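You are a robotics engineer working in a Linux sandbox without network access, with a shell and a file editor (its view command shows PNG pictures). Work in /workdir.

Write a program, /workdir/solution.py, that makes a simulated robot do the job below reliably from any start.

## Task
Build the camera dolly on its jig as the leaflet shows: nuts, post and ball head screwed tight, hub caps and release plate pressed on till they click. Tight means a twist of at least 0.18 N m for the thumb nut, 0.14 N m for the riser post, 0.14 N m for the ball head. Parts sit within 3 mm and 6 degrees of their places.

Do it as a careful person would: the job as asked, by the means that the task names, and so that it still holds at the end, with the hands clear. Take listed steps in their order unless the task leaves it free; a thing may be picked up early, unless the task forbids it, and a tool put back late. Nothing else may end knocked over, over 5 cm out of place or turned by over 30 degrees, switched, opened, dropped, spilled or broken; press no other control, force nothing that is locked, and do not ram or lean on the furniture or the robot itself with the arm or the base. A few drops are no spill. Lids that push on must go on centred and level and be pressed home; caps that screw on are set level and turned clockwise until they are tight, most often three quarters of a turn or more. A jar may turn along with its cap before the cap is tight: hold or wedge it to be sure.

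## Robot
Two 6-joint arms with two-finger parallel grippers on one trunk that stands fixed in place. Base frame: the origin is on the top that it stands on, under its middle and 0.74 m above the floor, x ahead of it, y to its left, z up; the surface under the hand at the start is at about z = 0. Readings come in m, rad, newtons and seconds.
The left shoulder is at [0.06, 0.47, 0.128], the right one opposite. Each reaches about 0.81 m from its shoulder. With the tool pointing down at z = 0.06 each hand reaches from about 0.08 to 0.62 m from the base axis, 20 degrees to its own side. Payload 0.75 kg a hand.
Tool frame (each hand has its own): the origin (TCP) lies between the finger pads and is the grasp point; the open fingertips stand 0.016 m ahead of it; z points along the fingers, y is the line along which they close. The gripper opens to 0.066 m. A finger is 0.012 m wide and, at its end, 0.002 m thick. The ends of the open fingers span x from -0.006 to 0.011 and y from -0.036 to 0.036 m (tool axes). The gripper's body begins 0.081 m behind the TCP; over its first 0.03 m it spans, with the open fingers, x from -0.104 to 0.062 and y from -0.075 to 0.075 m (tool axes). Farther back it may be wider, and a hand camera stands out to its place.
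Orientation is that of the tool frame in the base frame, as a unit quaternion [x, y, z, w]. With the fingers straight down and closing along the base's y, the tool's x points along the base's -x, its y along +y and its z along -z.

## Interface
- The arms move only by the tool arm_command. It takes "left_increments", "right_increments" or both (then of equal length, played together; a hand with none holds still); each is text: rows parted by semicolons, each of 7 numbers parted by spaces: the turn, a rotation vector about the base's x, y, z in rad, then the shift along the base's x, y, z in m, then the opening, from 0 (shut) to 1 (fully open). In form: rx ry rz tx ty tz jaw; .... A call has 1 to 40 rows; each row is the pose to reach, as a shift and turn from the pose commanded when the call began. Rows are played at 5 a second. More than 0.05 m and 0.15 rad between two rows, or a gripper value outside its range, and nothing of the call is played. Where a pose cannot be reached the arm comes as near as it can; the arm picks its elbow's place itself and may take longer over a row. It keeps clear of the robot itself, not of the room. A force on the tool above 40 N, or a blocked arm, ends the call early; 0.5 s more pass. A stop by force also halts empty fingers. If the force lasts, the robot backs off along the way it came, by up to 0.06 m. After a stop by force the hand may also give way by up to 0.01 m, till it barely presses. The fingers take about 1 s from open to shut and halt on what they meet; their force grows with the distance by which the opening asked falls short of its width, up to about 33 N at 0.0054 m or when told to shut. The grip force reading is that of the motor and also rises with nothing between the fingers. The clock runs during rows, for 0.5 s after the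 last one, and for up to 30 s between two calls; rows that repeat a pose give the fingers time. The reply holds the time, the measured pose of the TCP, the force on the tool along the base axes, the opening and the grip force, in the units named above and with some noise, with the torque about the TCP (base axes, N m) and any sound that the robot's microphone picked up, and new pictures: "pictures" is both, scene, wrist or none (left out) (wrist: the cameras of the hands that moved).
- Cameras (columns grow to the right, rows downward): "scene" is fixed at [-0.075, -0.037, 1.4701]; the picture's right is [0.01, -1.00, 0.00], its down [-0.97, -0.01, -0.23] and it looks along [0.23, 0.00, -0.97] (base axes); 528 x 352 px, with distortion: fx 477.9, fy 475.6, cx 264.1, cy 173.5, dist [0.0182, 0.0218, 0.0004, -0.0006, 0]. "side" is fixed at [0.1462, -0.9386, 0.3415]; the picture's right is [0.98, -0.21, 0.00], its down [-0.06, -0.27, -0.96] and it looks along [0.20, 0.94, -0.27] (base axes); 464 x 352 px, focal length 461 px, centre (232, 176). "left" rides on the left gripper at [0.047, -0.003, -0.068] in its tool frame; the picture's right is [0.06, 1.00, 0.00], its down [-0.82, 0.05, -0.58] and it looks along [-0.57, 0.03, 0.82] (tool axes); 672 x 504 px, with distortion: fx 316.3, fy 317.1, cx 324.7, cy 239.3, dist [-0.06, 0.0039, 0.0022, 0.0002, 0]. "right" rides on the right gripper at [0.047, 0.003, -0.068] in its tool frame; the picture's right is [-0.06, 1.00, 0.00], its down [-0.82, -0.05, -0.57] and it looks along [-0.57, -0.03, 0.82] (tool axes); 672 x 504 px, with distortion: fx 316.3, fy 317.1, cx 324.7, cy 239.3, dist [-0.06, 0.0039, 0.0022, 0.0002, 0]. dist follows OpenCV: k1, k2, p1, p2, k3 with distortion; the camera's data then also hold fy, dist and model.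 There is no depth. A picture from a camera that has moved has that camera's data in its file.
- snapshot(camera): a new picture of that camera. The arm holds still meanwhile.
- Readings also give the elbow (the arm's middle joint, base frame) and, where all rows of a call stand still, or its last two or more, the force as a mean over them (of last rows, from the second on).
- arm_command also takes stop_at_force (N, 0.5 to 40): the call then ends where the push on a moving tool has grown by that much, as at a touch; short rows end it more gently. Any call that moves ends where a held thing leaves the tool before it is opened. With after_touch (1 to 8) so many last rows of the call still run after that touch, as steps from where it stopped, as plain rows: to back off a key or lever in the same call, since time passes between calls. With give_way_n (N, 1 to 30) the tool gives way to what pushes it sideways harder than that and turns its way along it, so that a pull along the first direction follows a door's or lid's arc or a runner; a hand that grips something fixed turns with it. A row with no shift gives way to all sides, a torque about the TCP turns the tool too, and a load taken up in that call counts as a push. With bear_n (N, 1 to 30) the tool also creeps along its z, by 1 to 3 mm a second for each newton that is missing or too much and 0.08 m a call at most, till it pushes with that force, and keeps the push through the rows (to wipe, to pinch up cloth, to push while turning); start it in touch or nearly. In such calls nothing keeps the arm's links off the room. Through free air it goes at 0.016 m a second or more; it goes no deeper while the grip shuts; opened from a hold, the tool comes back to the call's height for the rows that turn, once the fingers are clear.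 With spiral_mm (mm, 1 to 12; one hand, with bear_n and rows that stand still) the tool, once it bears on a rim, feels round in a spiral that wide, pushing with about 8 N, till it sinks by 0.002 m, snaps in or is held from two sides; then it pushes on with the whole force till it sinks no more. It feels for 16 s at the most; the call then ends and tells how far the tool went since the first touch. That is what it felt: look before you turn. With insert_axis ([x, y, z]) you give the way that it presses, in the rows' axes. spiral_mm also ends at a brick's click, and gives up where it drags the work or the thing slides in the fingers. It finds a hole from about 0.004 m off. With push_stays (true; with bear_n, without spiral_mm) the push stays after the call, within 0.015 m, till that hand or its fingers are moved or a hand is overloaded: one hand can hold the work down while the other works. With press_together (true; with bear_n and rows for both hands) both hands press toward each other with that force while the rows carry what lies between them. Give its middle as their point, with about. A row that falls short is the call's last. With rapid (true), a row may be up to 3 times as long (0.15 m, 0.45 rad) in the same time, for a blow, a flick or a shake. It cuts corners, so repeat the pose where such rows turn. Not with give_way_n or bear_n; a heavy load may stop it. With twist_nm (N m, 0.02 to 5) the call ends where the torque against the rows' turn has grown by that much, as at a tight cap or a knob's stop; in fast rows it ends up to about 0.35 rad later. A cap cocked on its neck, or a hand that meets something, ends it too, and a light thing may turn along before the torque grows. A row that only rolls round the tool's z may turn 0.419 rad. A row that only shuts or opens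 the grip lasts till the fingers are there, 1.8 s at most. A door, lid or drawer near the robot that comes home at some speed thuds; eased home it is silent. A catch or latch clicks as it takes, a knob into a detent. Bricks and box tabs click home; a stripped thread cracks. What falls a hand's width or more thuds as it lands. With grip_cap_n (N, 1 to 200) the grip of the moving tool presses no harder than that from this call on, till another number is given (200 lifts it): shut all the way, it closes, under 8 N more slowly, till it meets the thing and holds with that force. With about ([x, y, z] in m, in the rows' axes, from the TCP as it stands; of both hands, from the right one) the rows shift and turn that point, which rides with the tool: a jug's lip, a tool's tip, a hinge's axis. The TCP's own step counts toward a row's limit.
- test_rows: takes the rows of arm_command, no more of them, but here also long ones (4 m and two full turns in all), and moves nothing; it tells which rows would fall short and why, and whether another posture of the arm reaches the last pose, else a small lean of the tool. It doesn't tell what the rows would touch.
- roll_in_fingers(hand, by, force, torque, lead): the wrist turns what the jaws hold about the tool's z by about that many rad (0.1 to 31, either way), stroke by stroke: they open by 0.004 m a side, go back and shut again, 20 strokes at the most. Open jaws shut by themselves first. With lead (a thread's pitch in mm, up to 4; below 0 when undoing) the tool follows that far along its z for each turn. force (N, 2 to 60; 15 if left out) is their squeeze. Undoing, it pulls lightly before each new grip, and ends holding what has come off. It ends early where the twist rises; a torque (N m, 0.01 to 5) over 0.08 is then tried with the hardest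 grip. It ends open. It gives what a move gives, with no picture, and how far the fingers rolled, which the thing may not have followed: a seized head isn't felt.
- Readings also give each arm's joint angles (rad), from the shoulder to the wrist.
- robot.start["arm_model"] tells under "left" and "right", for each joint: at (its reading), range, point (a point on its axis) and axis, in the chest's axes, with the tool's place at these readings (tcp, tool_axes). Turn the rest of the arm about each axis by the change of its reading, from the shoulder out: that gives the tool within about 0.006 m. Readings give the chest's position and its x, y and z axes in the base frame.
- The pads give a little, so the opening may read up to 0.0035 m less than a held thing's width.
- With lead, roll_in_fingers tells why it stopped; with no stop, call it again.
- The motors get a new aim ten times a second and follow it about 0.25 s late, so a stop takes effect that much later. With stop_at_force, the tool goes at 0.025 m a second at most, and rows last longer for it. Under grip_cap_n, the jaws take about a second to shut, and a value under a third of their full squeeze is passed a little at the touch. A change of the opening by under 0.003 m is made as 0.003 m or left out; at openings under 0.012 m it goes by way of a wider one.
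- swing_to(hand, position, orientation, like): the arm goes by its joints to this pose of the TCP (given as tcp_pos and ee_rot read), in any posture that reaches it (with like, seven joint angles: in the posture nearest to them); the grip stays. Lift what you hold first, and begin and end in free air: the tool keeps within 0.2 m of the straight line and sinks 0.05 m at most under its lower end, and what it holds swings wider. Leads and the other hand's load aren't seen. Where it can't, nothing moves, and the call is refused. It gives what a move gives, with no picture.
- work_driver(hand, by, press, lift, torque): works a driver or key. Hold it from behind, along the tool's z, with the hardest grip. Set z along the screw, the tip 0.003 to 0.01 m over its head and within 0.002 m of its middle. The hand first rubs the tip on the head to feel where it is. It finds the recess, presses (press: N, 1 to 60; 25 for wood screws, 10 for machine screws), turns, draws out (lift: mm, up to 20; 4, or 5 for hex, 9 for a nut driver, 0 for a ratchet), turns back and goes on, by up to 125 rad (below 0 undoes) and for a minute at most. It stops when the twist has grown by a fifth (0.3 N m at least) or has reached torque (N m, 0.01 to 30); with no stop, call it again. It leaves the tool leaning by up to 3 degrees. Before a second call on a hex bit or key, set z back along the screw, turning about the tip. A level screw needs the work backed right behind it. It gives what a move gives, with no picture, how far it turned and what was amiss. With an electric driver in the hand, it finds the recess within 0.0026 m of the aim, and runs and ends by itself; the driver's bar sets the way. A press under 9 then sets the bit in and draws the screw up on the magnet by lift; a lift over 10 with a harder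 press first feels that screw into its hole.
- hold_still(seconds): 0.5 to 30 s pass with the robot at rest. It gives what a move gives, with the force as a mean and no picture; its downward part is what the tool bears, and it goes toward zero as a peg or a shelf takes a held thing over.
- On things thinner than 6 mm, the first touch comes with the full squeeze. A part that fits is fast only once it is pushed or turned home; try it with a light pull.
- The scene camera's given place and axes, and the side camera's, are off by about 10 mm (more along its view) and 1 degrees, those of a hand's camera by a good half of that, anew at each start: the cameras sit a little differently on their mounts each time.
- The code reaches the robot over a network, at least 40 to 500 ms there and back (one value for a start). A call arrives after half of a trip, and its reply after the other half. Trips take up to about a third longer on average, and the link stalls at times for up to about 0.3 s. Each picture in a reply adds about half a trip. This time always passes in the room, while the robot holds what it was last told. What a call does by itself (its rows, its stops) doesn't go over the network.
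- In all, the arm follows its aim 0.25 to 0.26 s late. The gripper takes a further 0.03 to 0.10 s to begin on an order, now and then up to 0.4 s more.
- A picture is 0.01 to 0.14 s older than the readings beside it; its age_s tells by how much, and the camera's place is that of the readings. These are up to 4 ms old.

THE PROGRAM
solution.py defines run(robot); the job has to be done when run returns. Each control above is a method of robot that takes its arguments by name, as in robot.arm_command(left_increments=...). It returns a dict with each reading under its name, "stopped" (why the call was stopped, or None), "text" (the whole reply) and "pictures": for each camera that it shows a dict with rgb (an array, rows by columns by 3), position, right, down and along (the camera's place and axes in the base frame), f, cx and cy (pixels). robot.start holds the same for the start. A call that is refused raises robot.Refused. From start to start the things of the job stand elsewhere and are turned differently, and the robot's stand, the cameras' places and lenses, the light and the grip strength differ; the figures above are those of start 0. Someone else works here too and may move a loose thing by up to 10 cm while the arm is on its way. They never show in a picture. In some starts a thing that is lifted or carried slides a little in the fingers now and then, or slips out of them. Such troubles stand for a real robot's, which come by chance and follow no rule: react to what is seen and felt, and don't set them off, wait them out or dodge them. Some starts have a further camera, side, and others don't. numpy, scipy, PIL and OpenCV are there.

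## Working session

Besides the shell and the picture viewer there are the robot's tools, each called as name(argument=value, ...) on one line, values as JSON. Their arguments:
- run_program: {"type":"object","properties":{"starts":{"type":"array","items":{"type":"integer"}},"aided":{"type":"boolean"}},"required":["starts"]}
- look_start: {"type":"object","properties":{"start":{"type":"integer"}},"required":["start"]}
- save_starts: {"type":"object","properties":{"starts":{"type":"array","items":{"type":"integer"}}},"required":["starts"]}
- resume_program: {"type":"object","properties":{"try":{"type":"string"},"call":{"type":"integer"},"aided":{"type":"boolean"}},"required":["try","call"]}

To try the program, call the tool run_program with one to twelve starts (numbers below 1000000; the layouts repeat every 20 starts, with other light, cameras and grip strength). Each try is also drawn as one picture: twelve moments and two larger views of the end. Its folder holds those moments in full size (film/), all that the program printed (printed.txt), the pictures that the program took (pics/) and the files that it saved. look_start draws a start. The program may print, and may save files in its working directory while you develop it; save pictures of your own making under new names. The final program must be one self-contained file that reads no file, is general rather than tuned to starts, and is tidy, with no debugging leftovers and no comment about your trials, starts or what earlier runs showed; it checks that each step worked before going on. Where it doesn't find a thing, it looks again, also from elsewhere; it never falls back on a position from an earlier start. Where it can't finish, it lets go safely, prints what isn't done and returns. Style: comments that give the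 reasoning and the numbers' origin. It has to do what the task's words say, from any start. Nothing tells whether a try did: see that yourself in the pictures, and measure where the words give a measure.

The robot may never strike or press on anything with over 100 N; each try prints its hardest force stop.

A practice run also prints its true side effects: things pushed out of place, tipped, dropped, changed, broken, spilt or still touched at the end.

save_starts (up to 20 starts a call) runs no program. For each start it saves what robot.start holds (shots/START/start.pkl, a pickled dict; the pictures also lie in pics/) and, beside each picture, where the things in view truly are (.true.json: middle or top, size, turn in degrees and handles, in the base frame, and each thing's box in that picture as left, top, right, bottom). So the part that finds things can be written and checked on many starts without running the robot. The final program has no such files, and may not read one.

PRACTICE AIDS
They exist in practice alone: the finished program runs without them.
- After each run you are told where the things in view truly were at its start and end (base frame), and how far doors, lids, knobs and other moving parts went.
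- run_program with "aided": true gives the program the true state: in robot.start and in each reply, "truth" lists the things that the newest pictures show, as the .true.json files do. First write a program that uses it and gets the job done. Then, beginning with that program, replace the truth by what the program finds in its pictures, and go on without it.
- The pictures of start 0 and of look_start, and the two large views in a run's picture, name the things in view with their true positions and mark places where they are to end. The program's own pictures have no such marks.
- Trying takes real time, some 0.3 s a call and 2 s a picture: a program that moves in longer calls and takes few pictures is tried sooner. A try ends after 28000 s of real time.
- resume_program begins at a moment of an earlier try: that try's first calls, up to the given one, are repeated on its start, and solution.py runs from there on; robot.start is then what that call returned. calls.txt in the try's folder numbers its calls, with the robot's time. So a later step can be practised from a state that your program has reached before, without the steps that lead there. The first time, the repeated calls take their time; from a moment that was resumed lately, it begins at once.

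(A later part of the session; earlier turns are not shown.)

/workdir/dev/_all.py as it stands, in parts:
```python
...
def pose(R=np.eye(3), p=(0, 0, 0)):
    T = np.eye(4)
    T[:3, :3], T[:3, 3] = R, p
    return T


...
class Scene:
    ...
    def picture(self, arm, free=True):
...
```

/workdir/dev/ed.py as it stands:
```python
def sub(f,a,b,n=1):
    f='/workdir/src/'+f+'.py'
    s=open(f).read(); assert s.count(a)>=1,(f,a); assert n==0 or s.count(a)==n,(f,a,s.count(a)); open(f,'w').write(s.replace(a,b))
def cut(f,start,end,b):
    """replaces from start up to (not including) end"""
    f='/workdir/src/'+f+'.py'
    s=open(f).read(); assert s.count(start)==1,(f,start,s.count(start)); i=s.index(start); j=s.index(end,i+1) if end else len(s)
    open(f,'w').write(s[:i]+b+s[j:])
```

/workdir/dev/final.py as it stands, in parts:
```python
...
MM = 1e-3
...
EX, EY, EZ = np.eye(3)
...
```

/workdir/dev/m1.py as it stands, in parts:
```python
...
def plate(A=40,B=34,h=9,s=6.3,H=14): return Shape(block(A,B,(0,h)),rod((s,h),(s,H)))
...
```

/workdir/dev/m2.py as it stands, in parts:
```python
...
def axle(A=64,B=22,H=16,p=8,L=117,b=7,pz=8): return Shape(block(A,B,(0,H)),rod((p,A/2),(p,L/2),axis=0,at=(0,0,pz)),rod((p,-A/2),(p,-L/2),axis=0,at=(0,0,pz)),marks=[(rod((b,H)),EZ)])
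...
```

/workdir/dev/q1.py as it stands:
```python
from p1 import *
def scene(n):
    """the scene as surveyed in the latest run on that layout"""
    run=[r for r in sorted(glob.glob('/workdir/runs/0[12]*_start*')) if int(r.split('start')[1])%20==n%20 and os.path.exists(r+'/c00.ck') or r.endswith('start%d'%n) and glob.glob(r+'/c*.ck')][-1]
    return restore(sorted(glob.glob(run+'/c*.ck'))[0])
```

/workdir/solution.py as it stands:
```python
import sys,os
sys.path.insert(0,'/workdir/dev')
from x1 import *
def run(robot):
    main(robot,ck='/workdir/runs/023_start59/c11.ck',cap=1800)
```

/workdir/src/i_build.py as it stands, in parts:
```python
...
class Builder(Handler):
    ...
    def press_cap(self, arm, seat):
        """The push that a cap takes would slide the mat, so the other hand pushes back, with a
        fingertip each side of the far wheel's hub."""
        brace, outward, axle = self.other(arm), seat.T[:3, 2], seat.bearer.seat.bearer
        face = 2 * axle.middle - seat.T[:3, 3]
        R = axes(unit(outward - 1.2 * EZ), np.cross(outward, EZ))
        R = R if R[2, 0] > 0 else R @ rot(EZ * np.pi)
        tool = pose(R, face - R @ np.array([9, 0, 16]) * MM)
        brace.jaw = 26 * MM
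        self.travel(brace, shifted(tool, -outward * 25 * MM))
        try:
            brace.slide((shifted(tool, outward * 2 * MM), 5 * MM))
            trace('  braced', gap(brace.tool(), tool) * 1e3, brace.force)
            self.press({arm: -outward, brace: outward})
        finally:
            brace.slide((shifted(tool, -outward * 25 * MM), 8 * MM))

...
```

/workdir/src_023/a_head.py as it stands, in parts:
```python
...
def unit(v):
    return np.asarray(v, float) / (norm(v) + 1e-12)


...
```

```bash
cd /workdir/dev; PYTHONPATH=. python3 - <<'E'
from ed import *
sub('i_build','''        face = 2 * axle.middle - seat.T[:3, 3]
''','''        # The axle may have been pushed along since it was seen; the wheels' faces keep their span.
        face = seat.T[:3, 3] + unit(axle.middle - seat.T[:3, 3]) * 2 * (SHOULDER + WHEEL_WIDTH)
''')
E
grep -n "35\b\|22\.3" ../src/c_shape.py ../src/i_build.py ../src/a_head.py; sed -n 88,156p ../src/c_shape.py
```

```text
../src/c_shape.py:95:             *[rod((8, 35 * s), (8, 66.3 * s), (6, 67.3 * s), axis=0, at=(0, 0, 8))
../src/c_shape.py:150:             block((-106, -35), 56, (-136, -94)), block((-36, 26), 70, (-200, -97)),
../src/i_build.py:599:            T = pose(axes(outward, EY), outward * 35 * MM + EZ * (PIN_Z - CHANNEL_Z))
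../src/i_build.py:602:            self.mount(Seat(CAPS, wheel, pose(p=EZ * 22.3 * MM), 10, 3), [arm])
    """T raised or lowered until the shape stands on mat or bench."""
    P = carry(T, shape.probes)
    return shifted(T, EZ * (ground(P, -1 * MM) - P[:, 2]).max())


# A part's z axis points back along the way that it goes on, from the face that leads.
AXLE = Shape(block(70, 22, (0, 16)),
             *[rod((8, 35 * s), (8, 66.3 * s), (6, 67.3 * s), axis=0, at=(0, 0, 8))
               for s in (1, -1)], marks=[(rod((7, 16)), EZ), (rod((7, 0)), -EZ)])
NUT = Shape(rod((26.8, 4), (28.8, 5), (28.8, 13), (26.8, 14)), rod((15, 0), (15, 4)),
            marks=[(rod((7, 14)), EZ), (rod((7, 0)), -EZ)])
WHEEL = Shape(rod((46, 0), (52, 3), (52, 19), (46, 22)),
              marks=[(rod((d, z)), n) for d in (8.2, 22) for z, n in ((0, -EZ), (22, EZ))])
CAP = Shape(rod((16.3, 0), (16.3, 14), (12.5, 16)), marks=[(rod((8, 0)), -EZ)],
            seams=[rod((16.3, 9.8))])
POST = Shape(rod((24.8, 0), (24.8, 36)), rod((9.5, 36), (9.5, 44)), marks=[(rod((9.5, 0)), -EZ)],
             seams=[rod((24.8, 10)), rod((24.8, 32))])
HEAD = Shape(rod((34.2, 0), (34.2, 33), (26, 36)), rod((23, 36), (17, 40), (10, 42.5)),
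             rod((10, 42), (10, 46.7)), block(46.7, 43.4, (46.7, 52.5)),
             *[block(32, (17.8 * s, 21.2 * s), (52.5, 56.5)) for s in (1, -1)],
             *[block((20.8 * s, 23.3 * s), 15, (52.5, 55.3)) for s in (1, -1)],
             marks=[(rod((9.5, 0)), -EZ)])
PLATE = Shape(block(40, 34, (0, 9)), rod((6.4, 9), (6.4, 14.3)),
              marks=[(block(34, (6 * s, 14 * s), (9, 9))[[0, 2, 6, 4]], EZ) for s in (1, -1)])

# The deck and its jig, in the mat's frame.
STUD_X, CHANNEL_Z, DECK_Z = 68 * MM, 41.5 * MM, 44.5 * MM
PIN_Z = 50.2 * MM       # the height at which wheels and caps slide onto the axles most freely
DECK = Shape(block(170, 64, (33.5, 41.5)), block(112, 64, (41.5, 44.5)),
             *[block((80 * s, 85 * s), 64, (41.5, 44.5)) for s in (1, -1)],
             *[rod((6, 41.5), (6, 68), (4, 69), at=(68 * s, 0, 0)) for s in (1, -1)],
             rod((9.5, 44.5), (9.5, 53)))
JIG = Shape(block(184, 49, (11, 33.5)),
            *[block(64, (32.7 * s, 38.5 * s), (11, 40.5)) for s in (1, -1)],
            *[block((85.7 * s, 92 * s), 40, (33.5, 40.5)) for s in (1, -1)])
CRADLES = [Shape(*[block((near * s, far * s), length, (11, top)) + np.array([x, y, 0]) * MM
                   for s in (1, -1)], spacing=3 * MM)
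           for x, near, far, length, top in ((5, 17, 21, 18, 18), (-80, 6.5, 11.5, 14.4, 14))
           for y in (-220, -150, 150, 220)]
# The leaflet is an A3 card that leans back by 29 degrees from its foot, with a prop behind it.
LEAFLET = Shape(np.r_[block((0, 144), 420, (0, 0)), block((144, 144), 420, (260, 260))],
                spacing=8 * MM)
# The robot's mast, the arms' feet and the room that it keeps round its shoulders (base frame).
STAND = Shape(rod((100, 0), (100, 60)), rod((50, 60), (50, 450)),
              *[rod((d, low), (d, top), at=(60, y, 0)) for y in (470, -470)
                for d, low, top in ((180, 0, 70), (210, 70, 165))], spacing=15 * MM)


def finger(side):
    """A shut finger in the tool's frame. Only its end is pad; behind that it falls back."""
    def solid(*sections):
        return np.concatenate([block(x, (y[0] * side, y[1] * side), (z, z))
                               for z, x, y in sections])
    return Shape(solid((16, (-3, 9), (0, 2)), (0, (-8.5, 12.5), (1.5, 9.5)),
                       (-22, (-16, 17), (3.5, 20)), (-55, (-27, 22), (6, 30))),
                 solid((-26, (10, 20), (5, 21)), (-40, (10, 30), (5, 29)),
                       (-75, (-22, 24), (5, 31))), spacing=3 * MM)


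FINGERS = {1: finger(1), -1: finger(-1)}
# The fingers' rail, the hand's camera, the housing on the other side, and the wrist.
HAND = Shape(block((-24, 22), 152, (-97, -72)), block((20, 62), 34, (-95, -68)),
             block((-106, -35), 56, (-136, -94)), block((-36, 26), 70, (-200, -97)),
             spacing=7 * MM)
FOREARM = Shape(block(70, 70, (0, 310)), spacing=10 * MM)


def fingers(tool, width):
    return [(FINGERS[s], tool @ pose(p=EY * s * width / 2)) for s in (1, -1)]
```

```bash
cd /workdir/dev; PYTHONPATH=. python3 - <<'E'
from ed import *
sub('i_build','2 * (SHOULDER + WHEEL_WIDTH)','2 * (PIN_ROOT + HUB_WIDTH)')
sub('i_build','outward * 35 * MM + EZ','outward * PIN_ROOT + EZ')
sub('i_build','pose(p=EZ * 22.3 * MM), 10, 3)','pose(p=EZ * HUB_WIDTH), 10, 3)')
sub('c_shape','''onto the axles most freely
''','''onto the axles most freely
PIN_ROOT, HUB_WIDTH = 35 * MM, 22.3 * MM    # from an axle's middle to a wheel, and on to its cap
''')
E
cat mk.py; cat d1.py; python3 mk.py; timeout 500 python3 d1.py 3 2>&1 | tail -5
```

```text
"""mk.py [out]: the self-contained program, without the development hooks"""
import ast,glob,sys,builtins
src=''.join(open(f).read() for f in sorted(glob.glob('/workdir/src/[a-y]_*.py')))
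lines=src.split('\n'); drop=set()
for node in ast.walk(ast.parse(src)):
    hook=isinstance(node,ast.Expr) and isinstance(node.value,ast.Call) and getattr(node.value.func,'id','') in ('trace','picture_of','note')
    hook|=isinstance(node,ast.Assign) and ast.unparse(node)=='first = best.score'
    if hook: drop|=set(range(node.lineno-1,node.end_lineno))
out='\n'.join(l for i,l in enumerate(lines) if i not in drop)
tree=ast.parse(out)
for i,l in enumerate(out.split('\n')):
    if len(l)>100 or l!=l.rstrip(): print('long',i+1,len(l),l[:60])
stores={n.id for n in ast.walk(tree) if isinstance(n,ast.Name) and isinstance(n.ctx,ast.Store)}|{n.name for n in ast.walk(tree) if isinstance(n,(ast.FunctionDef,ast.ClassDef))}
known=stores|{n.arg for n in ast.walk(tree) if isinstance(n,ast.arg)}|{(n.asname or n.name) for n in ast.walk(tree) if isinstance(n,ast.alias)}|{n.name for n in ast.walk(tree) if isinstance(n,ast.ExceptHandler)}|set(dir(builtins))
loads={n.id for n in ast.walk(tree) if isinstance(n,ast.Name) and isinstance(n.ctx,ast.Load)}
attrs={n.attr for n in ast.walk(tree) if isinstance(n,ast.Attribute) and isinstance(n.ctx,ast.Load)}
print('undefined',loads-known,'unused',{n for n in stores-loads-attrs if not n.startswith('_')},'unread attrs',{n.attr for n in ast.walk(tree) if isinstance(n,ast.Attribute) and isinstance(n.ctx,ast.Store)}-attrs)
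open(sys.argv[1] if len(sys.argv)>1 else '/workdir/dev/final.py','w').write(out); print(len(out.split('\n')),'lines')
from q1 import *
from sim import Dry
import lib,os
os.makedirs('/tmp/dry',exist_ok=True); os.chdir('/tmp/dry')
n=int(sys.argv[1]); s0=scene(n); np.random.seed(n)
class D(Dry):
    def arm_command(s,**k):
        hs=[h for h in ('left','right') if h+'_increments' in k]
        for h in hs:
            o=Dry.arm_command(s,**{x:v for x,v in k.items() if 'incr' not in x or h in x}); a=[a for a in S.arms if a.name==h][0]
            o[h+'_gripper_width']=a.jaw if a.jaw else cur[0]
            o[h+'_moment']=[0,0,0.5*(a.jaw==0)*(np.random.rand()<0.7)]
        o['stopped']='the torque grew' if 'twist_nm' in k and k['twist_nm']<0.11 and np.random.rand()<0.7 else None
        o['text']='heard: snap' if S.seat and S.seat.kind in (CAPS,PLATES) and S.pressing and np.random.rand()<0.5 else ''
        return o
cur=[0]
class B(Dev):
    seat=None; pressing=False
    def sight(s,p,T,*a,**k): return Match(T,0.8,10)
    def mount(s,seat,arms): s.seat=seat; return Dev.mount(s,seat,arms)
    def track_deck(s,v): pass
    def press(s,d):
        s.pressing=True; Dev.press(s,d); s.pressing=False
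    def grab(s,part,way): cur[0]=way.grasp.width; return Dev.grab(s,part,way)
lib.greenish=lambda rgb: np.ones(rgb.shape[:2],bool)
View.grid_points=lambda s:None
lib.FRICTION[:]=0; lib.FRICTION_PER_LOAD[:]=0; lib.COMPLIANCE[:]*=0.1
r=begin(D(n)); S=B(r); S.parts=s0.parts; S.leaflet=s0.leaflet
for a,b in zip(S.arms,s0.arms): a.set_calibration(b.calibration); a.resync()
S.build(); S.withdraw(); print(r.t,r.n,time.process_time())
undefined set() unused {'run'} unread attrs set()
2324 lines
917.699999999998 512 24.801332436
```

```bash
cd /workdir/dev; python3 mk.py /workdir/solution.py; sed -n 1,360p /workdir/solution.py
```

```text
undefined set() unused {'run'} unread attrs set()
2324 lines
"""Builds the camera dolly."""
import collections
import contextlib
import itertools

import cv2
import numpy as np
from scipy.spatial import ConvexHull
from scipy.spatial.transform import Rotation

cv2.setNumThreads(1)
MM = 1e-3
DEG = np.pi / 180
EX, EY, EZ = np.eye(3)


# ---------------------------------------------------------------------------------------------
# Poses (4 x 4 matrices)
# ---------------------------------------------------------------------------------------------

def rot(v):
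    """The rotation matrix of a rotation vector."""
    return cv2.Rodrigues(np.array(v, float))[0]


def rotvec(R):
    return Rotation.from_matrix(R).as_rotvec()


def pose(R=np.eye(3), p=(0, 0, 0)):
    T = np.eye(4)
    T[:3, :3], T[:3, 3] = R, p
    return T


def inv(T):
    return pose(T[:3, :3].T, -T[:3, :3].T @ T[:3, 3])


def carry(T, points):
    return np.asarray(points, float) @ T[:3, :3].T + T[:3, 3]


def shifted(T, by):
    return pose(T[:3, :3], T[:3, 3] + by)


def nudged(T, step):
    """T shifted by step[:3] and turned about its own origin by step[3:], in the outer axes."""
    return pose(rot(step[3:]) @ T[:3, :3], T[:3, 3] + step[:3])


def gap(A, B):
    """The step that nudges B onto A."""
    return np.concatenate([A[:3, 3] - B[:3, 3], rotvec(A[:3, :3] @ B[:3, :3].T)])


def norm(v):
    return float(np.sqrt(np.dot(v, v)))


def unit(v):
    return np.asarray(v, float) / (norm(v) + 1e-12)


def angle(a, b):
    return float(np.arccos(np.clip(unit(a) @ unit(b), -1, 1)))


def skew(v):
    return np.array([[0, -v[2], v[1]], [v[2], 0, -v[0]], [-v[1], v[0], 0]])


def axes(z, y):
    """The rotation with that z axis whose y axis comes nearest to y."""
    z = unit(z)
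    y = unit(y - z * (z @ y))
    return np.array([skew(y) @ z, y, z]).T


def turn_onto(a, b):
    """The least rotation that takes direction a to direction b."""
    return rot(unit(skew(a) @ b) * angle(a, b))


DOWN = axes(-EZ, EY)


# ---------------------------------------------------------------------------------------------
# Pictures, and the cutting mat as a ruler
# ---------------------------------------------------------------------------------------------
# All work is done in the mat's frame: origin on the bench under the mat's middle, x away from
# the robot, y to its left.

MAT_Z = 11 * MM
MAT_HALF = np.array([143, 399]) * MM
# The printed lines, measured with the hand cameras. Those across the mat's length lie up to
# 0.4 mm off an even pitch, in a pattern that repeats after five lines.
PITCH = np.array([19.73, 19.91]) * MM
LINES = [(np.arange(14) - 6.5) * PITCH[0],
         np.arange(-19, 20) * PITCH[1] + np.resize([.15, -.36, 0, .31, -.16], 39) * MM]
BOLDNESS = np.array([6, 1.3, 7.4, 2.9, 8.2])
MAT_RGB = np.array([100, 122, 90.])     # every camera's colours are scaled to show the mat so


def greenish(rgb):
    r, g, b = np.moveaxis(rgb.astype(np.float32) + 2, -1, 0)
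    return (g > 1.08 * r) & (g > 1.15 * b) & (g > 30)


def colour_gain(rgb):
    """Gains that undo a camera's cast, from a picture whose greenest seventh is mat."""
    px = cv2.GaussianBlur(rgb, (0, 0), 2).reshape(-1, 3).astype(float) + 1
    px = px[px[:, 1] > 60]
    green = np.minimum(px[:, 1] / np.sqrt(px[:, 0] * px[:, 2]), 1.15 * px[:, 1] / px[:, 0])
    return MAT_RGB / np.median(px[green > np.percentile(green, 85)], 0)


class View:
    """A picture with its lens and, in T, the camera's pose (x right, y down, z along)."""

    def __init__(self, picture, gain):
        self.rgb = np.clip(picture['rgb'] * gain, 0, 255).astype(np.uint8)
        self.smooth = cv2.GaussianBlur(self.rgb, (0, 0), 0.7)
        self.f = picture['f']
        self.K = np.array([[self.f, 0, picture['cx']],
                           [0, picture.get('fy', self.f), picture['cy']], [0, 0, 1]])
        self.dist = np.array(picture.get('dist', np.zeros(5)), float)
        self.T = np.eye(4)

    def project(self, points):
        """Pixels of points; those behind the lens or far beside it land outside the picture."""
        P = (points - self.T[:3, 3]) @ self.T[:3, :3]
        depth = np.maximum(P[..., 2], np.maximum(np.hypot(P[..., 0], P[..., 1]) / 2, 1e-6))
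        x, y = P[..., 0] / depth, P[..., 1] / depth
        r2 = x * x + y * y
        k1, k2, p1, p2, k3 = self.dist
        g = 1 + r2 * (k1 + r2 * (k2 + r2 * k3))
        xy = np.stack([x * g + 2 * p1 * x * y + p2 * (r2 + 2 * x * x),
                       y * g + p1 * (r2 + 2 * y * y) + 2 * p2 * x * y], -1)
        return xy * self.K.diagonal()[:2] + self.K[:2, 2]

    def rays(self, pixels):
        """Directions of pixels in the camera's axes."""
        xy = cv2.undistortPointsIter(np.asarray(pixels, float).reshape(-1, 1, 2), self.K,
                                     self.dist, None, None, (3, 15, 1e-7)).reshape(-1, 2)
        return np.c_[xy, np.ones(len(xy))]

    def on_level(self, pixels, z):
        """Where the pixels' rays meet the level z (rays that don't sink end far away)."""
        d = self.rays(pixels) @ self.T[:3, :3].T
        return self.T[:3, 3] + d * ((z - self.T[2, 3]) / np.minimum(d[:, 2], -1e-3))[:, None]

    def grid_points(self):
        """Rays of points on thin bright lines over green, the normals of the planes that these
        lines span with the lens, and the lines' boldness."""
        ground = cv2.morphologyEx(self.smooth, cv2.MORPH_OPEN, np.ones((7, 7), np.uint8))
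        ok = cv2.erode(greenish(ground).astype(np.uint8), np.ones((7, 7), np.uint8),
                       borderValue=0) > 0
        g = np.log(cv2.GaussianBlur(self.rgb.astype(np.float32).mean(2), (0, 0), 1.2) + 8)
        gx, gy = cv2.Sobel(g, -1, 1, 0) / 8, cv2.Sobel(g, -1, 0, 1) / 8
        xx, yy, xy = (cv2.Sobel(g, -1, i, j) / 4 for i, j in ((2, 0), (0, 2), (1, 1)))
        a, b, c = (cv2.GaussianBlur(m, (0, 0), 2) for m in
                   (xx * xx - yy * yy, 2 * xy * (xx + yy), xx * xx + yy * yy + 2 * xy * xy))
        bend = (xx + yy) / 2 - np.hypot((xx - yy) / 2, xy)
        # A line curves the brightness one way only; crossings and grain do so both ways.
        at = np.nonzero(ok & (bend < -0.008) & (np.hypot(a, b) > 0.75 * c))
        across = np.arctan2(b[at], a[at]) / 2
        n = np.c_[np.cos(across), np.sin(across)]
        to_crest = -n * ((gx[at] * n[:, 0] + gy[at] * n[:, 1]) / bend[at])[:, None]
        keep = np.flatnonzero(np.abs(to_crest).max(1, initial=0) <= 0.6)
        if len(keep) < 80:
            return None
        keep = keep[::1 + len(keep) // 3000]
        pixels = np.c_[at[1], at[0]][keep] + to_crest[keep]
        rays = self.rays(pixels)
        planes = np.cross(rays, self.rays(pixels + n[keep, ::-1] * [-1, 1]))
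        return rays, planes / np.linalg.norm(planes, axis=1)[:, None], -bend[at][keep]

    def place(self, lines, expected, cov):
        """Takes the pose that the grid's lines tell, or else the one expected (with covariance
        cov). Returns what the lines tell of it (an information matrix), or None."""
        self.T, info = expected, None
        unsure = np.any(np.sqrt(cov.diagonal()) > np.repeat([3 * MM, 0.7 * DEG], 3))
        if lines is not None and (not unsure or len(lines[0]) > 500 and self.lock_on_grid(
                *lines[:2]) and self.pick_cell(*lines, expected, cov)):
            info = self.fit_grid(*lines[:2], cov)
        miss = gap(self.T, expected)
        self.on_grid = info is not None and miss @ np.linalg.solve(cov, miss) < 60
        self.T = self.T if self.on_grid else expected
        return info if self.on_grid else None

    def lock_on_grid(self, rays, planes):
        """Brings a pose that is some degrees off onto the grid, up to whole cells: first on a
        small patch, where a wrong tilt does little harm, then on more and more of it."""
        for width in (0.15, 0.08, 0.04):
            N = planes @ self.T[:3, :3].T
            axis = (np.abs(N[:, 0]) <= np.abs(N[:, 1])).astype(int)    # what each line measures
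            r, J = np.where(axis == 0, N[:, 1], N[:, 0]), np.where(axis == 0, N[:, 0], -N[:, 1])
            w = 1 / (1 + (r / width) ** 2) ** 2
            self.T = nudged(self.T, [0, 0, 0, 0, 0, -(w * J) @ r / ((w * J) @ J)])
        D = rays @ self.T[:3, :3].T
        u = D[:, :2] / np.maximum(-D[:, 2:], 0.1)
        heights = self.T[2, 3] - MAT_Z + np.arange(-30, 30, 1.5) * MM
        apart = np.linalg.norm(u - u[::len(u) // 60, None], axis=2) * heights.mean()
        apart = apart[(apart < 0.05).sum(1).argmax()]
        # At the right height, the lines' distances from the lens all have the same phase.
        waves = np.exp(2j * np.pi * np.outer(heights, (u / PITCH)[np.arange(len(u)), axis])
                       - (apart / 0.04) ** 2)
        sums = np.stack([waves[:, axis == k].sum(1) for k in (0, 1)], 1)
        best = np.abs(sums).sum(1).argmax()
        xy = (np.array([0.5, 0]) - np.angle(sums[best]) / 2 / np.pi) * PITCH
        xy += np.round((self.T[:2, 3] - xy) / PITCH) * PITCH
        self.T = pose(self.T[:3, :3], [*xy, heights[best] + MAT_Z])
        for radius in (0.04, 0.06, 0.09, 0.14, 0.22, 1):
            near = apart < radius
            fitted = self.fit_grid(rays[near], planes[near], np.diag([4e-4] * 3 + [2e-3] * 3), 9)
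        return fitted is not None

    def pick_cell(self, rays, planes, boldness, expected, cov):
        """Shifts the pose by the whole cells that best agree with the expected pose, with the
        mat's outline and with its pattern of bold and faint lines. Returns if that was clear."""
        cells = np.arange(-9, 10)
        small = cv2.medianBlur(self.rgb, 7)[::4, ::4]
        rows, cols = np.indices(small.shape[:2])
        P = self.on_level(4 * np.c_[cols.ravel(), rows.ravel()], MAT_Z)
        red, green = (small[..., k].ravel().astype(float) for k in (0, 1))
        vote = greenish(small).ravel() - 0.7 * ((red > 1.5 * green) & (red > 25) & (red < 170))
        inside = [np.abs(P[:, k] + cells[:, None] * PITCH[k]) < MAT_HALF[k] for k in (0, 1)]
        score = (inside[0] * vote) @ inside[1].T / 10
        N, D = planes @ self.T[:3, :3].T, rays @ self.T[:3, :3].T
        across = (np.abs(N[:, 0]) <= np.abs(N[:, 1])) & (D[:, 2] < -0.3)
        y = self.T[1, 3] + (D[across, 1] * (MAT_Z - self.T[2, 3]) / D[across, 2])
        line = np.round(y / PITCH[1]).astype(int) + 19
        if len(np.unique(line)) > 5:
            score += [20 * np.corrcoef(boldness[across], BOLDNESS[(line + k) % 5])[0, 1]
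                      for k in cells]
        shifts = np.stack(np.meshgrid(cells, cells, indexing='ij'), -1) * PITCH
        miss = gap(self.T, expected) + np.pad(shifts, ((0, 0), (0, 0), (0, 4)))
        score -= (miss @ np.linalg.inv(cov) * miss).sum(-1) / 2
        self.T = shifted(self.T, [*shifts.reshape(-1, 2)[score.argmax()], 0])
        return score.max() - np.sort(score.ravel())[-2] > 8

    def fit_grid(self, rays, planes, prior_cov, spare=0):
        """Refines the pose on the lines. Returns what they alone tell of it (an information
        matrix), or None with the pose as it was if they don't agree with it. While the cell is
        in doubt, spare lines are allowed for beyond the printed ones."""
        start, prior, i = self.T, np.linalg.inv(prior_cov), np.arange(len(rays))
        N = planes @ start[:3, :3].T
        axis = (np.abs(N[:, 0]) <= np.abs(N[:, 1])).astype(int)
        T = start
        for width in (8, 5, 3, 2, 1.2, 0.7, 0.5, 0.5):      # pixels
            D = rays @ T[:3, :3].T
            D[:, 2] = np.minimum(D[:, 2], -0.05)
            depth = (MAT_Z - T[2, 3]) / D[:, 2]
            P = T[:3, 3] + D * depth[:, None]
            off = []
            for k, lines in enumerate(LINES):
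                n = np.clip(np.round((P[:, k] - lines[0]) / PITCH[k]), -spare,
                            len(lines) - 1 + spare).astype(int)
                off.append(P[:, k] - (lines[0] + n * PITCH[k] if spare else lines[n]))
            g = np.eye(3)[axis] - np.outer(D[i, axis] / D[:, 2], EZ)
            scale = self.f / (depth * np.linalg.norm((g @ T[:3, :3])[:, :2], axis=1))
            r = np.where(axis == 0, *off) * scale
            J = np.c_[g, np.cross(P - T[:3, 3], g)] * scale[:, None]
            w = 1 / (1 + (r / width) ** 2) ** 2 / max(width, 1) ** 2
            info = J.T @ (J * w[:, None])
            T = nudged(T, np.linalg.solve(info + prior, prior @ gap(start, T) - J.T @ (w * r)))
        if (np.abs(r) < (1.3 if spare else 0.7)).mean() < 0.6:
            return None
        self.T = T
        return info


# ---------------------------------------------------------------------------------------------
# Shapes, as unions of convex solids. Sizes are in mm, measured with the hand cameras.
# ---------------------------------------------------------------------------------------------

def block(*spans):
    """A box's corners; a span is (from, to) or a width about the middle."""
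    return np.array(list(itertools.product(*[s if np.ndim(s) else (-s / 2, s / 2)
                                             for s in spans]))) * MM


def rod(*rings, axis=2, at=(0, 0, 0)):
    """A turned solid's corners, from rings of (diameter, place along the axis)."""
    a = np.arange(24) * np.pi / 12
    points = [np.c_[d / 2 * np.cos(a), d / 2 * np.sin(a), np.full(24, z)] for d, z in rings]
    return (np.roll(np.concatenate(points), axis - 2, 1) + at) * MM


class Shape:
    """marks are outlines drawn on its faces (holes, pads), each with that face's normal; seams
    are rings drawn round its z axis."""

    def __init__(self, *solids, marks=(), seams=(), spacing=1.6 * MM):
        self.solids, self.corners, self.faces = solids, np.concatenate(solids), []
        edges = [(a, b, n, n) for ring, n in marks for a, b in zip(ring, np.roll(ring, 1, 0))]
        edges += [(a, b, *[unit((a + b) * [1, 1, 0])] * 2)
                  for ring in seams for a, b in zip(ring, np.roll(ring, 1, 0))]
        for points in solids:
            hull = ConvexHull(points)
            self.faces.append(np.unique(hull.equations.round(7), axis=0))
            for i, j in np.argwhere(hull.neighbors > np.arange(hull.nsimplex)[:, None]):
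                n, m = hull.equations[[i, hull.neighbors[i, j]], :3]
                if n @ m < 0.9999:
                    edges.append((*points[np.delete(hull.simplices[i], j)], n, m))
        samples = []
        for a, b, n, m in edges:
            count = int(norm(b - a) / spacing) + 1
            samples += [(a + (b - a) * (k + 0.5) / count, (b - a) / count, n, m)
                        for k in range(count)]
        # Points along the edges, the stretch that each stands for, and the faces that meet there.
        self.points, self.stretch, self.n, self.m = np.array(samples).transpose(1, 0, 2)
        cosine = (self.n * self.m).sum(1)
        self.sharp = (cosine < 0.87) | (cosine > 0.99999)
        self.probes = np.r_[self.corners, self.points[self.sharp][::2]]
        self.low, self.high = self.corners.min(0), self.corners.max(0)
        self.middle = (self.low + self.high) / 2
        self.radius = np.linalg.norm(self.corners - self.middle, axis=1).max()

    def distance(self, points):
        """How far points lie outside, at least."""
        return np.min([(points @ f[:, :3].T + f[:, 3]).max(-1) for f in self.faces], 0)

    def hides(self, points, eye):
        hidden = np.zeros(len(points), bool)
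        for f in self.faces:
            a, b = points @ f[:, :3].T + f[:, 3] + 1e-4, f[:, :3] @ eye + f[:, 3] + 1e-4
            t = a / (a - b + 1e-15)
            hidden |= (np.where(a > b, t, 0).max(1, initial=0)
                       < np.where(a > b, 1, t).min(1, initial=1))
        return hidden

    def contour(self, eye):
        """Which edge points show from there, and for those on an outline the way out of it."""
        ray = eye - self.points
        one, other = (ray * self.n).sum(1) > 0, (ray * self.m).sum(1) > 0
        i = np.flatnonzero((one != other) | (one & self.sharp))
        i = i[~self.hides(self.points[i], eye)]
        return i, (self.n + self.m)[i] * (one != other)[i, None]


def clearance(a, A, b, B, enough):
    """The gap between shape a at pose A and shape b at B, as far as it is less than enough."""
    for one, other, T in ((a, b, inv(B) @ A), (b, a, inv(A) @ B)):
        P = carry(T, one.probes)
        P = P[np.all((P > other.low - enough) & (P < other.high + enough), axis=1)]
        if len(P):
            enough = min(enough, other.distance(P).min())
    return enough


def ground(points, beyond=0.0):
    """The height of mat or bench under points."""
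    return MAT_Z * np.all(np.abs(points[..., :2]) < MAT_HALF + beyond, axis=-1)


def rested(shape, T):
    """T raised or lowered until the shape stands on mat or bench."""
```

```bash
cd /workdir; cat src/d_fit.py; grep -n -i "trace\|open(\|start 0\|run 0\|trial\|debug\|truth\|/workdir" solution.py
```

```text
# ---------------------------------------------------------------------------------------------
# Fitting a shape to pictures
# ---------------------------------------------------------------------------------------------

FIELD_OF_VIEW = np.float32([[1, 1], [-1, 1], [-1, -1], [1, -1]]) * np.float32([1.45, 1.15])


def in_sight(view, points, blockers=()):
    """Which points lie in the picture, clear of the fingers and of the (shape, pose) given."""
    pixels = view.project(points)
    seen = np.all((pixels > 3) & (pixels < np.array(view.rgb.shape[1::-1]) - 4), axis=1)
    for shape, T in [*fingers(view.tool, view.width - 0.4 * MM), *blockers]:
        back = inv(T)
        seen[seen] = ~shape.hides(carry(back, points[seen]), carry(back, view.T[:3, 3]))
    return seen


def edge_pull(view, shape, tint, T, reach, blockers):
    """For each edge point in sight: how many pixels away the likeliest edge in the picture lies,
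    that distance's slope by the pose, the edge's strength (0 to 1) and the point's weight."""
    i, outward = shape.contour(carry(inv(T), view.T[:3, 3]))
    P = carry(T, shape.points[i])
    seen = in_sight(view, P, blockers)
    if seen.sum() < 4:
        return np.zeros(0), np.zeros((0, 6)), np.zeros(0), np.zeros(0)
    i, outward, P = i[seen], outward[seen] @ T[:3, :3].T, P[seen]
    at = view.project(P)
    slope = (view.project(P[:, None] + 1e-4 * np.eye(3)) - at[:, None]) * 1e4
    along = np.einsum('ij,ijk->ik', shape.stretch[i] @ T[:3, :3].T, slope)
    length = np.linalg.norm(along, axis=1)
    n = along[:, ::-1] * [-1, 1] / (length[:, None] + 1e-9)
    slope = np.einsum('ijk,ik->ij', slope, n)
    flip = np.where((slope * outward).sum(1) < 0, -1, 1)[:, None]
    n, slope = n * flip, slope * flip
    s = np.arange(-2 * reach - 4, 2 * reach + 5) / 2
    xy = (at[:, None] + n[:, None] * s[:, None]).astype(np.float32)
    line = cv2.remap(view.smooth, xy[..., 0], xy[..., 1], cv2.INTER_LINEAR,
                     borderMode=cv2.BORDER_REPLICATE).astype(np.float32) + 12
    change = line[:, 2:] - line[:, :-2]
    change = 2 * change - change.mean(2, keepdims=True)     # hue counts double: shadows lack it
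    g = np.linalg.norm(change, axis=2) / line.mean((1, 2))[:, None]
    before, g, after = g[:, 2:-4], g[:, 3:-3], g[:, 4:-2]
    strength = g ** 2 / (g ** 2 + 0.12 ** 2) * ((g >= before) & (g > after))
    own = tint(line - 12)
    inner, outer = own[:, :-8], own[:, 8:]
    strength *= 0.2 + 0.8 * np.where(outward.any(1)[:, None], inner, np.maximum(inner, outer))
    best = np.arange(len(i)), (strength * np.exp(-(s[4:-4] / (0.7 * reach)) ** 2)).argmax(1)
    crest = (after - before)[best] / (np.abs(2 * g - before - after)[best] + 1e-6)
    return (s[4:-4][best[1]] + 0.25 * np.clip(crest, -1, 1),
            np.c_[slope, np.cross(P - T[:3, 3], slope)], strength[best], np.minimum(length / 4, 1))


def fit(shape, tint, T, views, cov, reaches=(8, 6, 4, 3, 2, 2), blockers=()):
    """The pose near T (its covariance is cov) at which the shape's edges lie on those in the
    pictures, the share of them that do, and how much edge was in sight."""
    start, prior = T, np.linalg.inv(cov)
    for reach in reaches:
        pulls = [edge_pull(view, shape, tint, T, reach, blockers) for view in views]
        r, J, strength, weight = (np.concatenate(x) for x in zip(*pulls))
        w = weight * strength / (1 + (r / (0.4 * reach)) ** 2) / (0.4 * reach) ** 2
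        T = nudged(T, np.linalg.solve(J.T @ (J * w[:, None]) + prior,
                                      J.T @ (w * r) + prior @ gap(start, T)))
    return T, weight @ (strength * np.exp(-r ** 2 / 2)) / (weight.sum() + 1e-6), weight.sum()


def spread(across, height, tilt, yaw):
    """A pose's covariance, from its standard deviations in mm and degrees."""
    return np.diag(np.r_[np.array([across, across, height]) * MM,
                         np.array([tilt, tilt, yaw]) * DEG] ** 2)


# Tints tell from 0 to 1 how like a part's colour each pixel is. They go by the logarithms of
# red over green and blue over green, which light and shade change little: the mat has about
# (-0.2, -0.3), metal and black things (0.07, -0.15), the bench (0.7, -0.4 to -1.5).

def hues(rgb):
    r, g, b = np.moveaxis(np.asarray(rgb, np.float32) + 4, -1, 0)
    return np.log(r / g), np.log(b / g), g


def above(x, limit, width):
    return np.clip(0.5 + (x - limit) / width, 0, 1)


def silver(rgb):
    a, b, level = hues(rgb)
    return (above(a, -0.05, 0.08) * above(-a, -0.27, 0.1) * above(b, -0.42, 0.1)
            * above(level, 42, 20))


def black(rgb):
    """Glossy black takes on the mat's green, but stays far darker than the mat in shade."""
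    a, b, level = hues(rgb)
    return (np.maximum(above(a, -0.07, 0.1), above(-level, -42, 14)) * above(-a, -0.33, 0.15)
            * above(-level, -100, 30))


def red(rgb):
    a, b, level = hues(rgb)
    return above(a + 1.5 * b, 0.15, 0.2) * above(a, 0.35, 0.1) * above(a + np.log(level), 4, 0.3)


def orange(rgb):
    a, b, level = hues(rgb)
    return above(a, 0.35, 0.15) * above(-b, 0.5, 0.15) * above(level, 35, 15)


def blue(rgb):
    """The plate is blue. The tan of its pads, like that of glare on the bench, tells nothing."""
    a, b, level = hues(rgb)
    tan = above(a, -0.06, 0.06) * above(-a, -0.45, 0.08) * above(level, 60, 20)
    return np.maximum(above(b - a, -0.03, 0.1) * above(b, -0.07, 0.1), 0.5 * tan)


def outline(view, corners):
    """The pixels round what the picture shows of a convex solid that may reach far beyond it,
    or behind the lens: it is cut off at the lens and round the field of view."""
    P = carry(inv(view.T), corners)
    a, b = P[P[:, 2] > MM], P[P[:, 2] <= MM, None]
    P = np.r_[a, (a + (b - a) * (a[:, 2:] - MM) / (a - b)[..., 2:]).reshape(-1, 3)]
    ring = cv2.intersectConvexConvex(cv2.convexHull(np.float32(P[:, :2] / P[:, 2:])),
                                     FIELD_OF_VIEW)[1] if len(P) > 2 else None
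    if ring is None:
        return None
    ring = np.linspace(ring, np.roll(ring, -1, 0), 5, False, axis=1).reshape(-1, 2)
    return view.project(carry(view.T, np.c_[ring, np.ones(len(ring))]))


def silhouette(view, things, size=None, corner=0, scale=1):
    """A mask of what those (shape, pose) cover in the picture, or in a scaled patch of it."""
    mask = np.zeros(size or view.rgb.shape[:2], np.uint8)
    for shape, T in things:
        for solid in shape.solids:
            corners = carry(T, solid)
            ring = view.project(corners)
            if np.all((ring > 0) & (ring < view.rgb.shape[1::-1])):
                ring = cv2.convexHull(np.float32(ring))
            else:
                ring = outline(view, corners)
            if ring is not None:
                cv2.fillPoly(mask, [np.int32((ring - corner) * scale * 16)], 1, shift=4)
    return mask


def grown(mask, by):
    return cv2.dilate(mask, np.ones((2 * by + 1, 2 * by + 1), np.uint8))


def agreement(view, evidence, shape, T):
    """How much of a shape's silhouette speaks for it, less the like colour just outside it; how
    much of it tells either way; and its whole area. All are in pixels."""
    inside = silhouette(view, [(shape, T)])
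    x, y, w, h = cv2.boundingRect(inside)
    patch = np.s_[max(y - 8, 0):y + h + 8, max(x - 8, 0):x + w + 8]
    inside, evidence = inside[patch], evidence[patch]
    rim = grown(inside, 2 + max(w, h) // 30) - grown(inside, 1)
    pro, told = np.maximum(evidence, 0), np.abs(evidence)
    return (pro * inside).sum() - (pro * rim).sum(), (told * inside).sum(), inside.sum()
```

```bash
cd /workdir/dev; PYTHONPATH=. python3 - <<'E'
from ed import *
sub('a_head','''"""Builds the camera dolly."""
''','''"""Builds the camera dolly on its jig, in the leaflet's order: axles, thumb nuts, wheels, hub
caps, riser post, ball head, release plate.

The arms' readings are millimetres and degrees off, and the parts fit to about a millimetre. So
the grid of the cutting mat serves as a ruler: it tells where each picture from a hand's camera
was taken, and these pictures calibrate the arms. Parts are found by colour and placed by fitting
their edges. A part that lies awkwardly, or near the wrong hand, is set down and taken anew.

Before a part goes on, it and its seat are looked at in one picture. It counts as mounted once it
has clicked, has come tight at the end of its thread, or is seen to be home. After any trouble the
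hand is emptied, the seat is looked at afresh, and the part is sought and tried again.
"""
''')
E
python3 mk.py /workdir/solution.py; python3 -c "import ast;ast.parse(open('/workdir/solution.py').read())"; cp -r ../src ../src_025; cp /workdir/solution.py /workdir/dev/sol_025.py
```

```text
undefined set() unused {'run'} unread attrs set()
2335 lines
```

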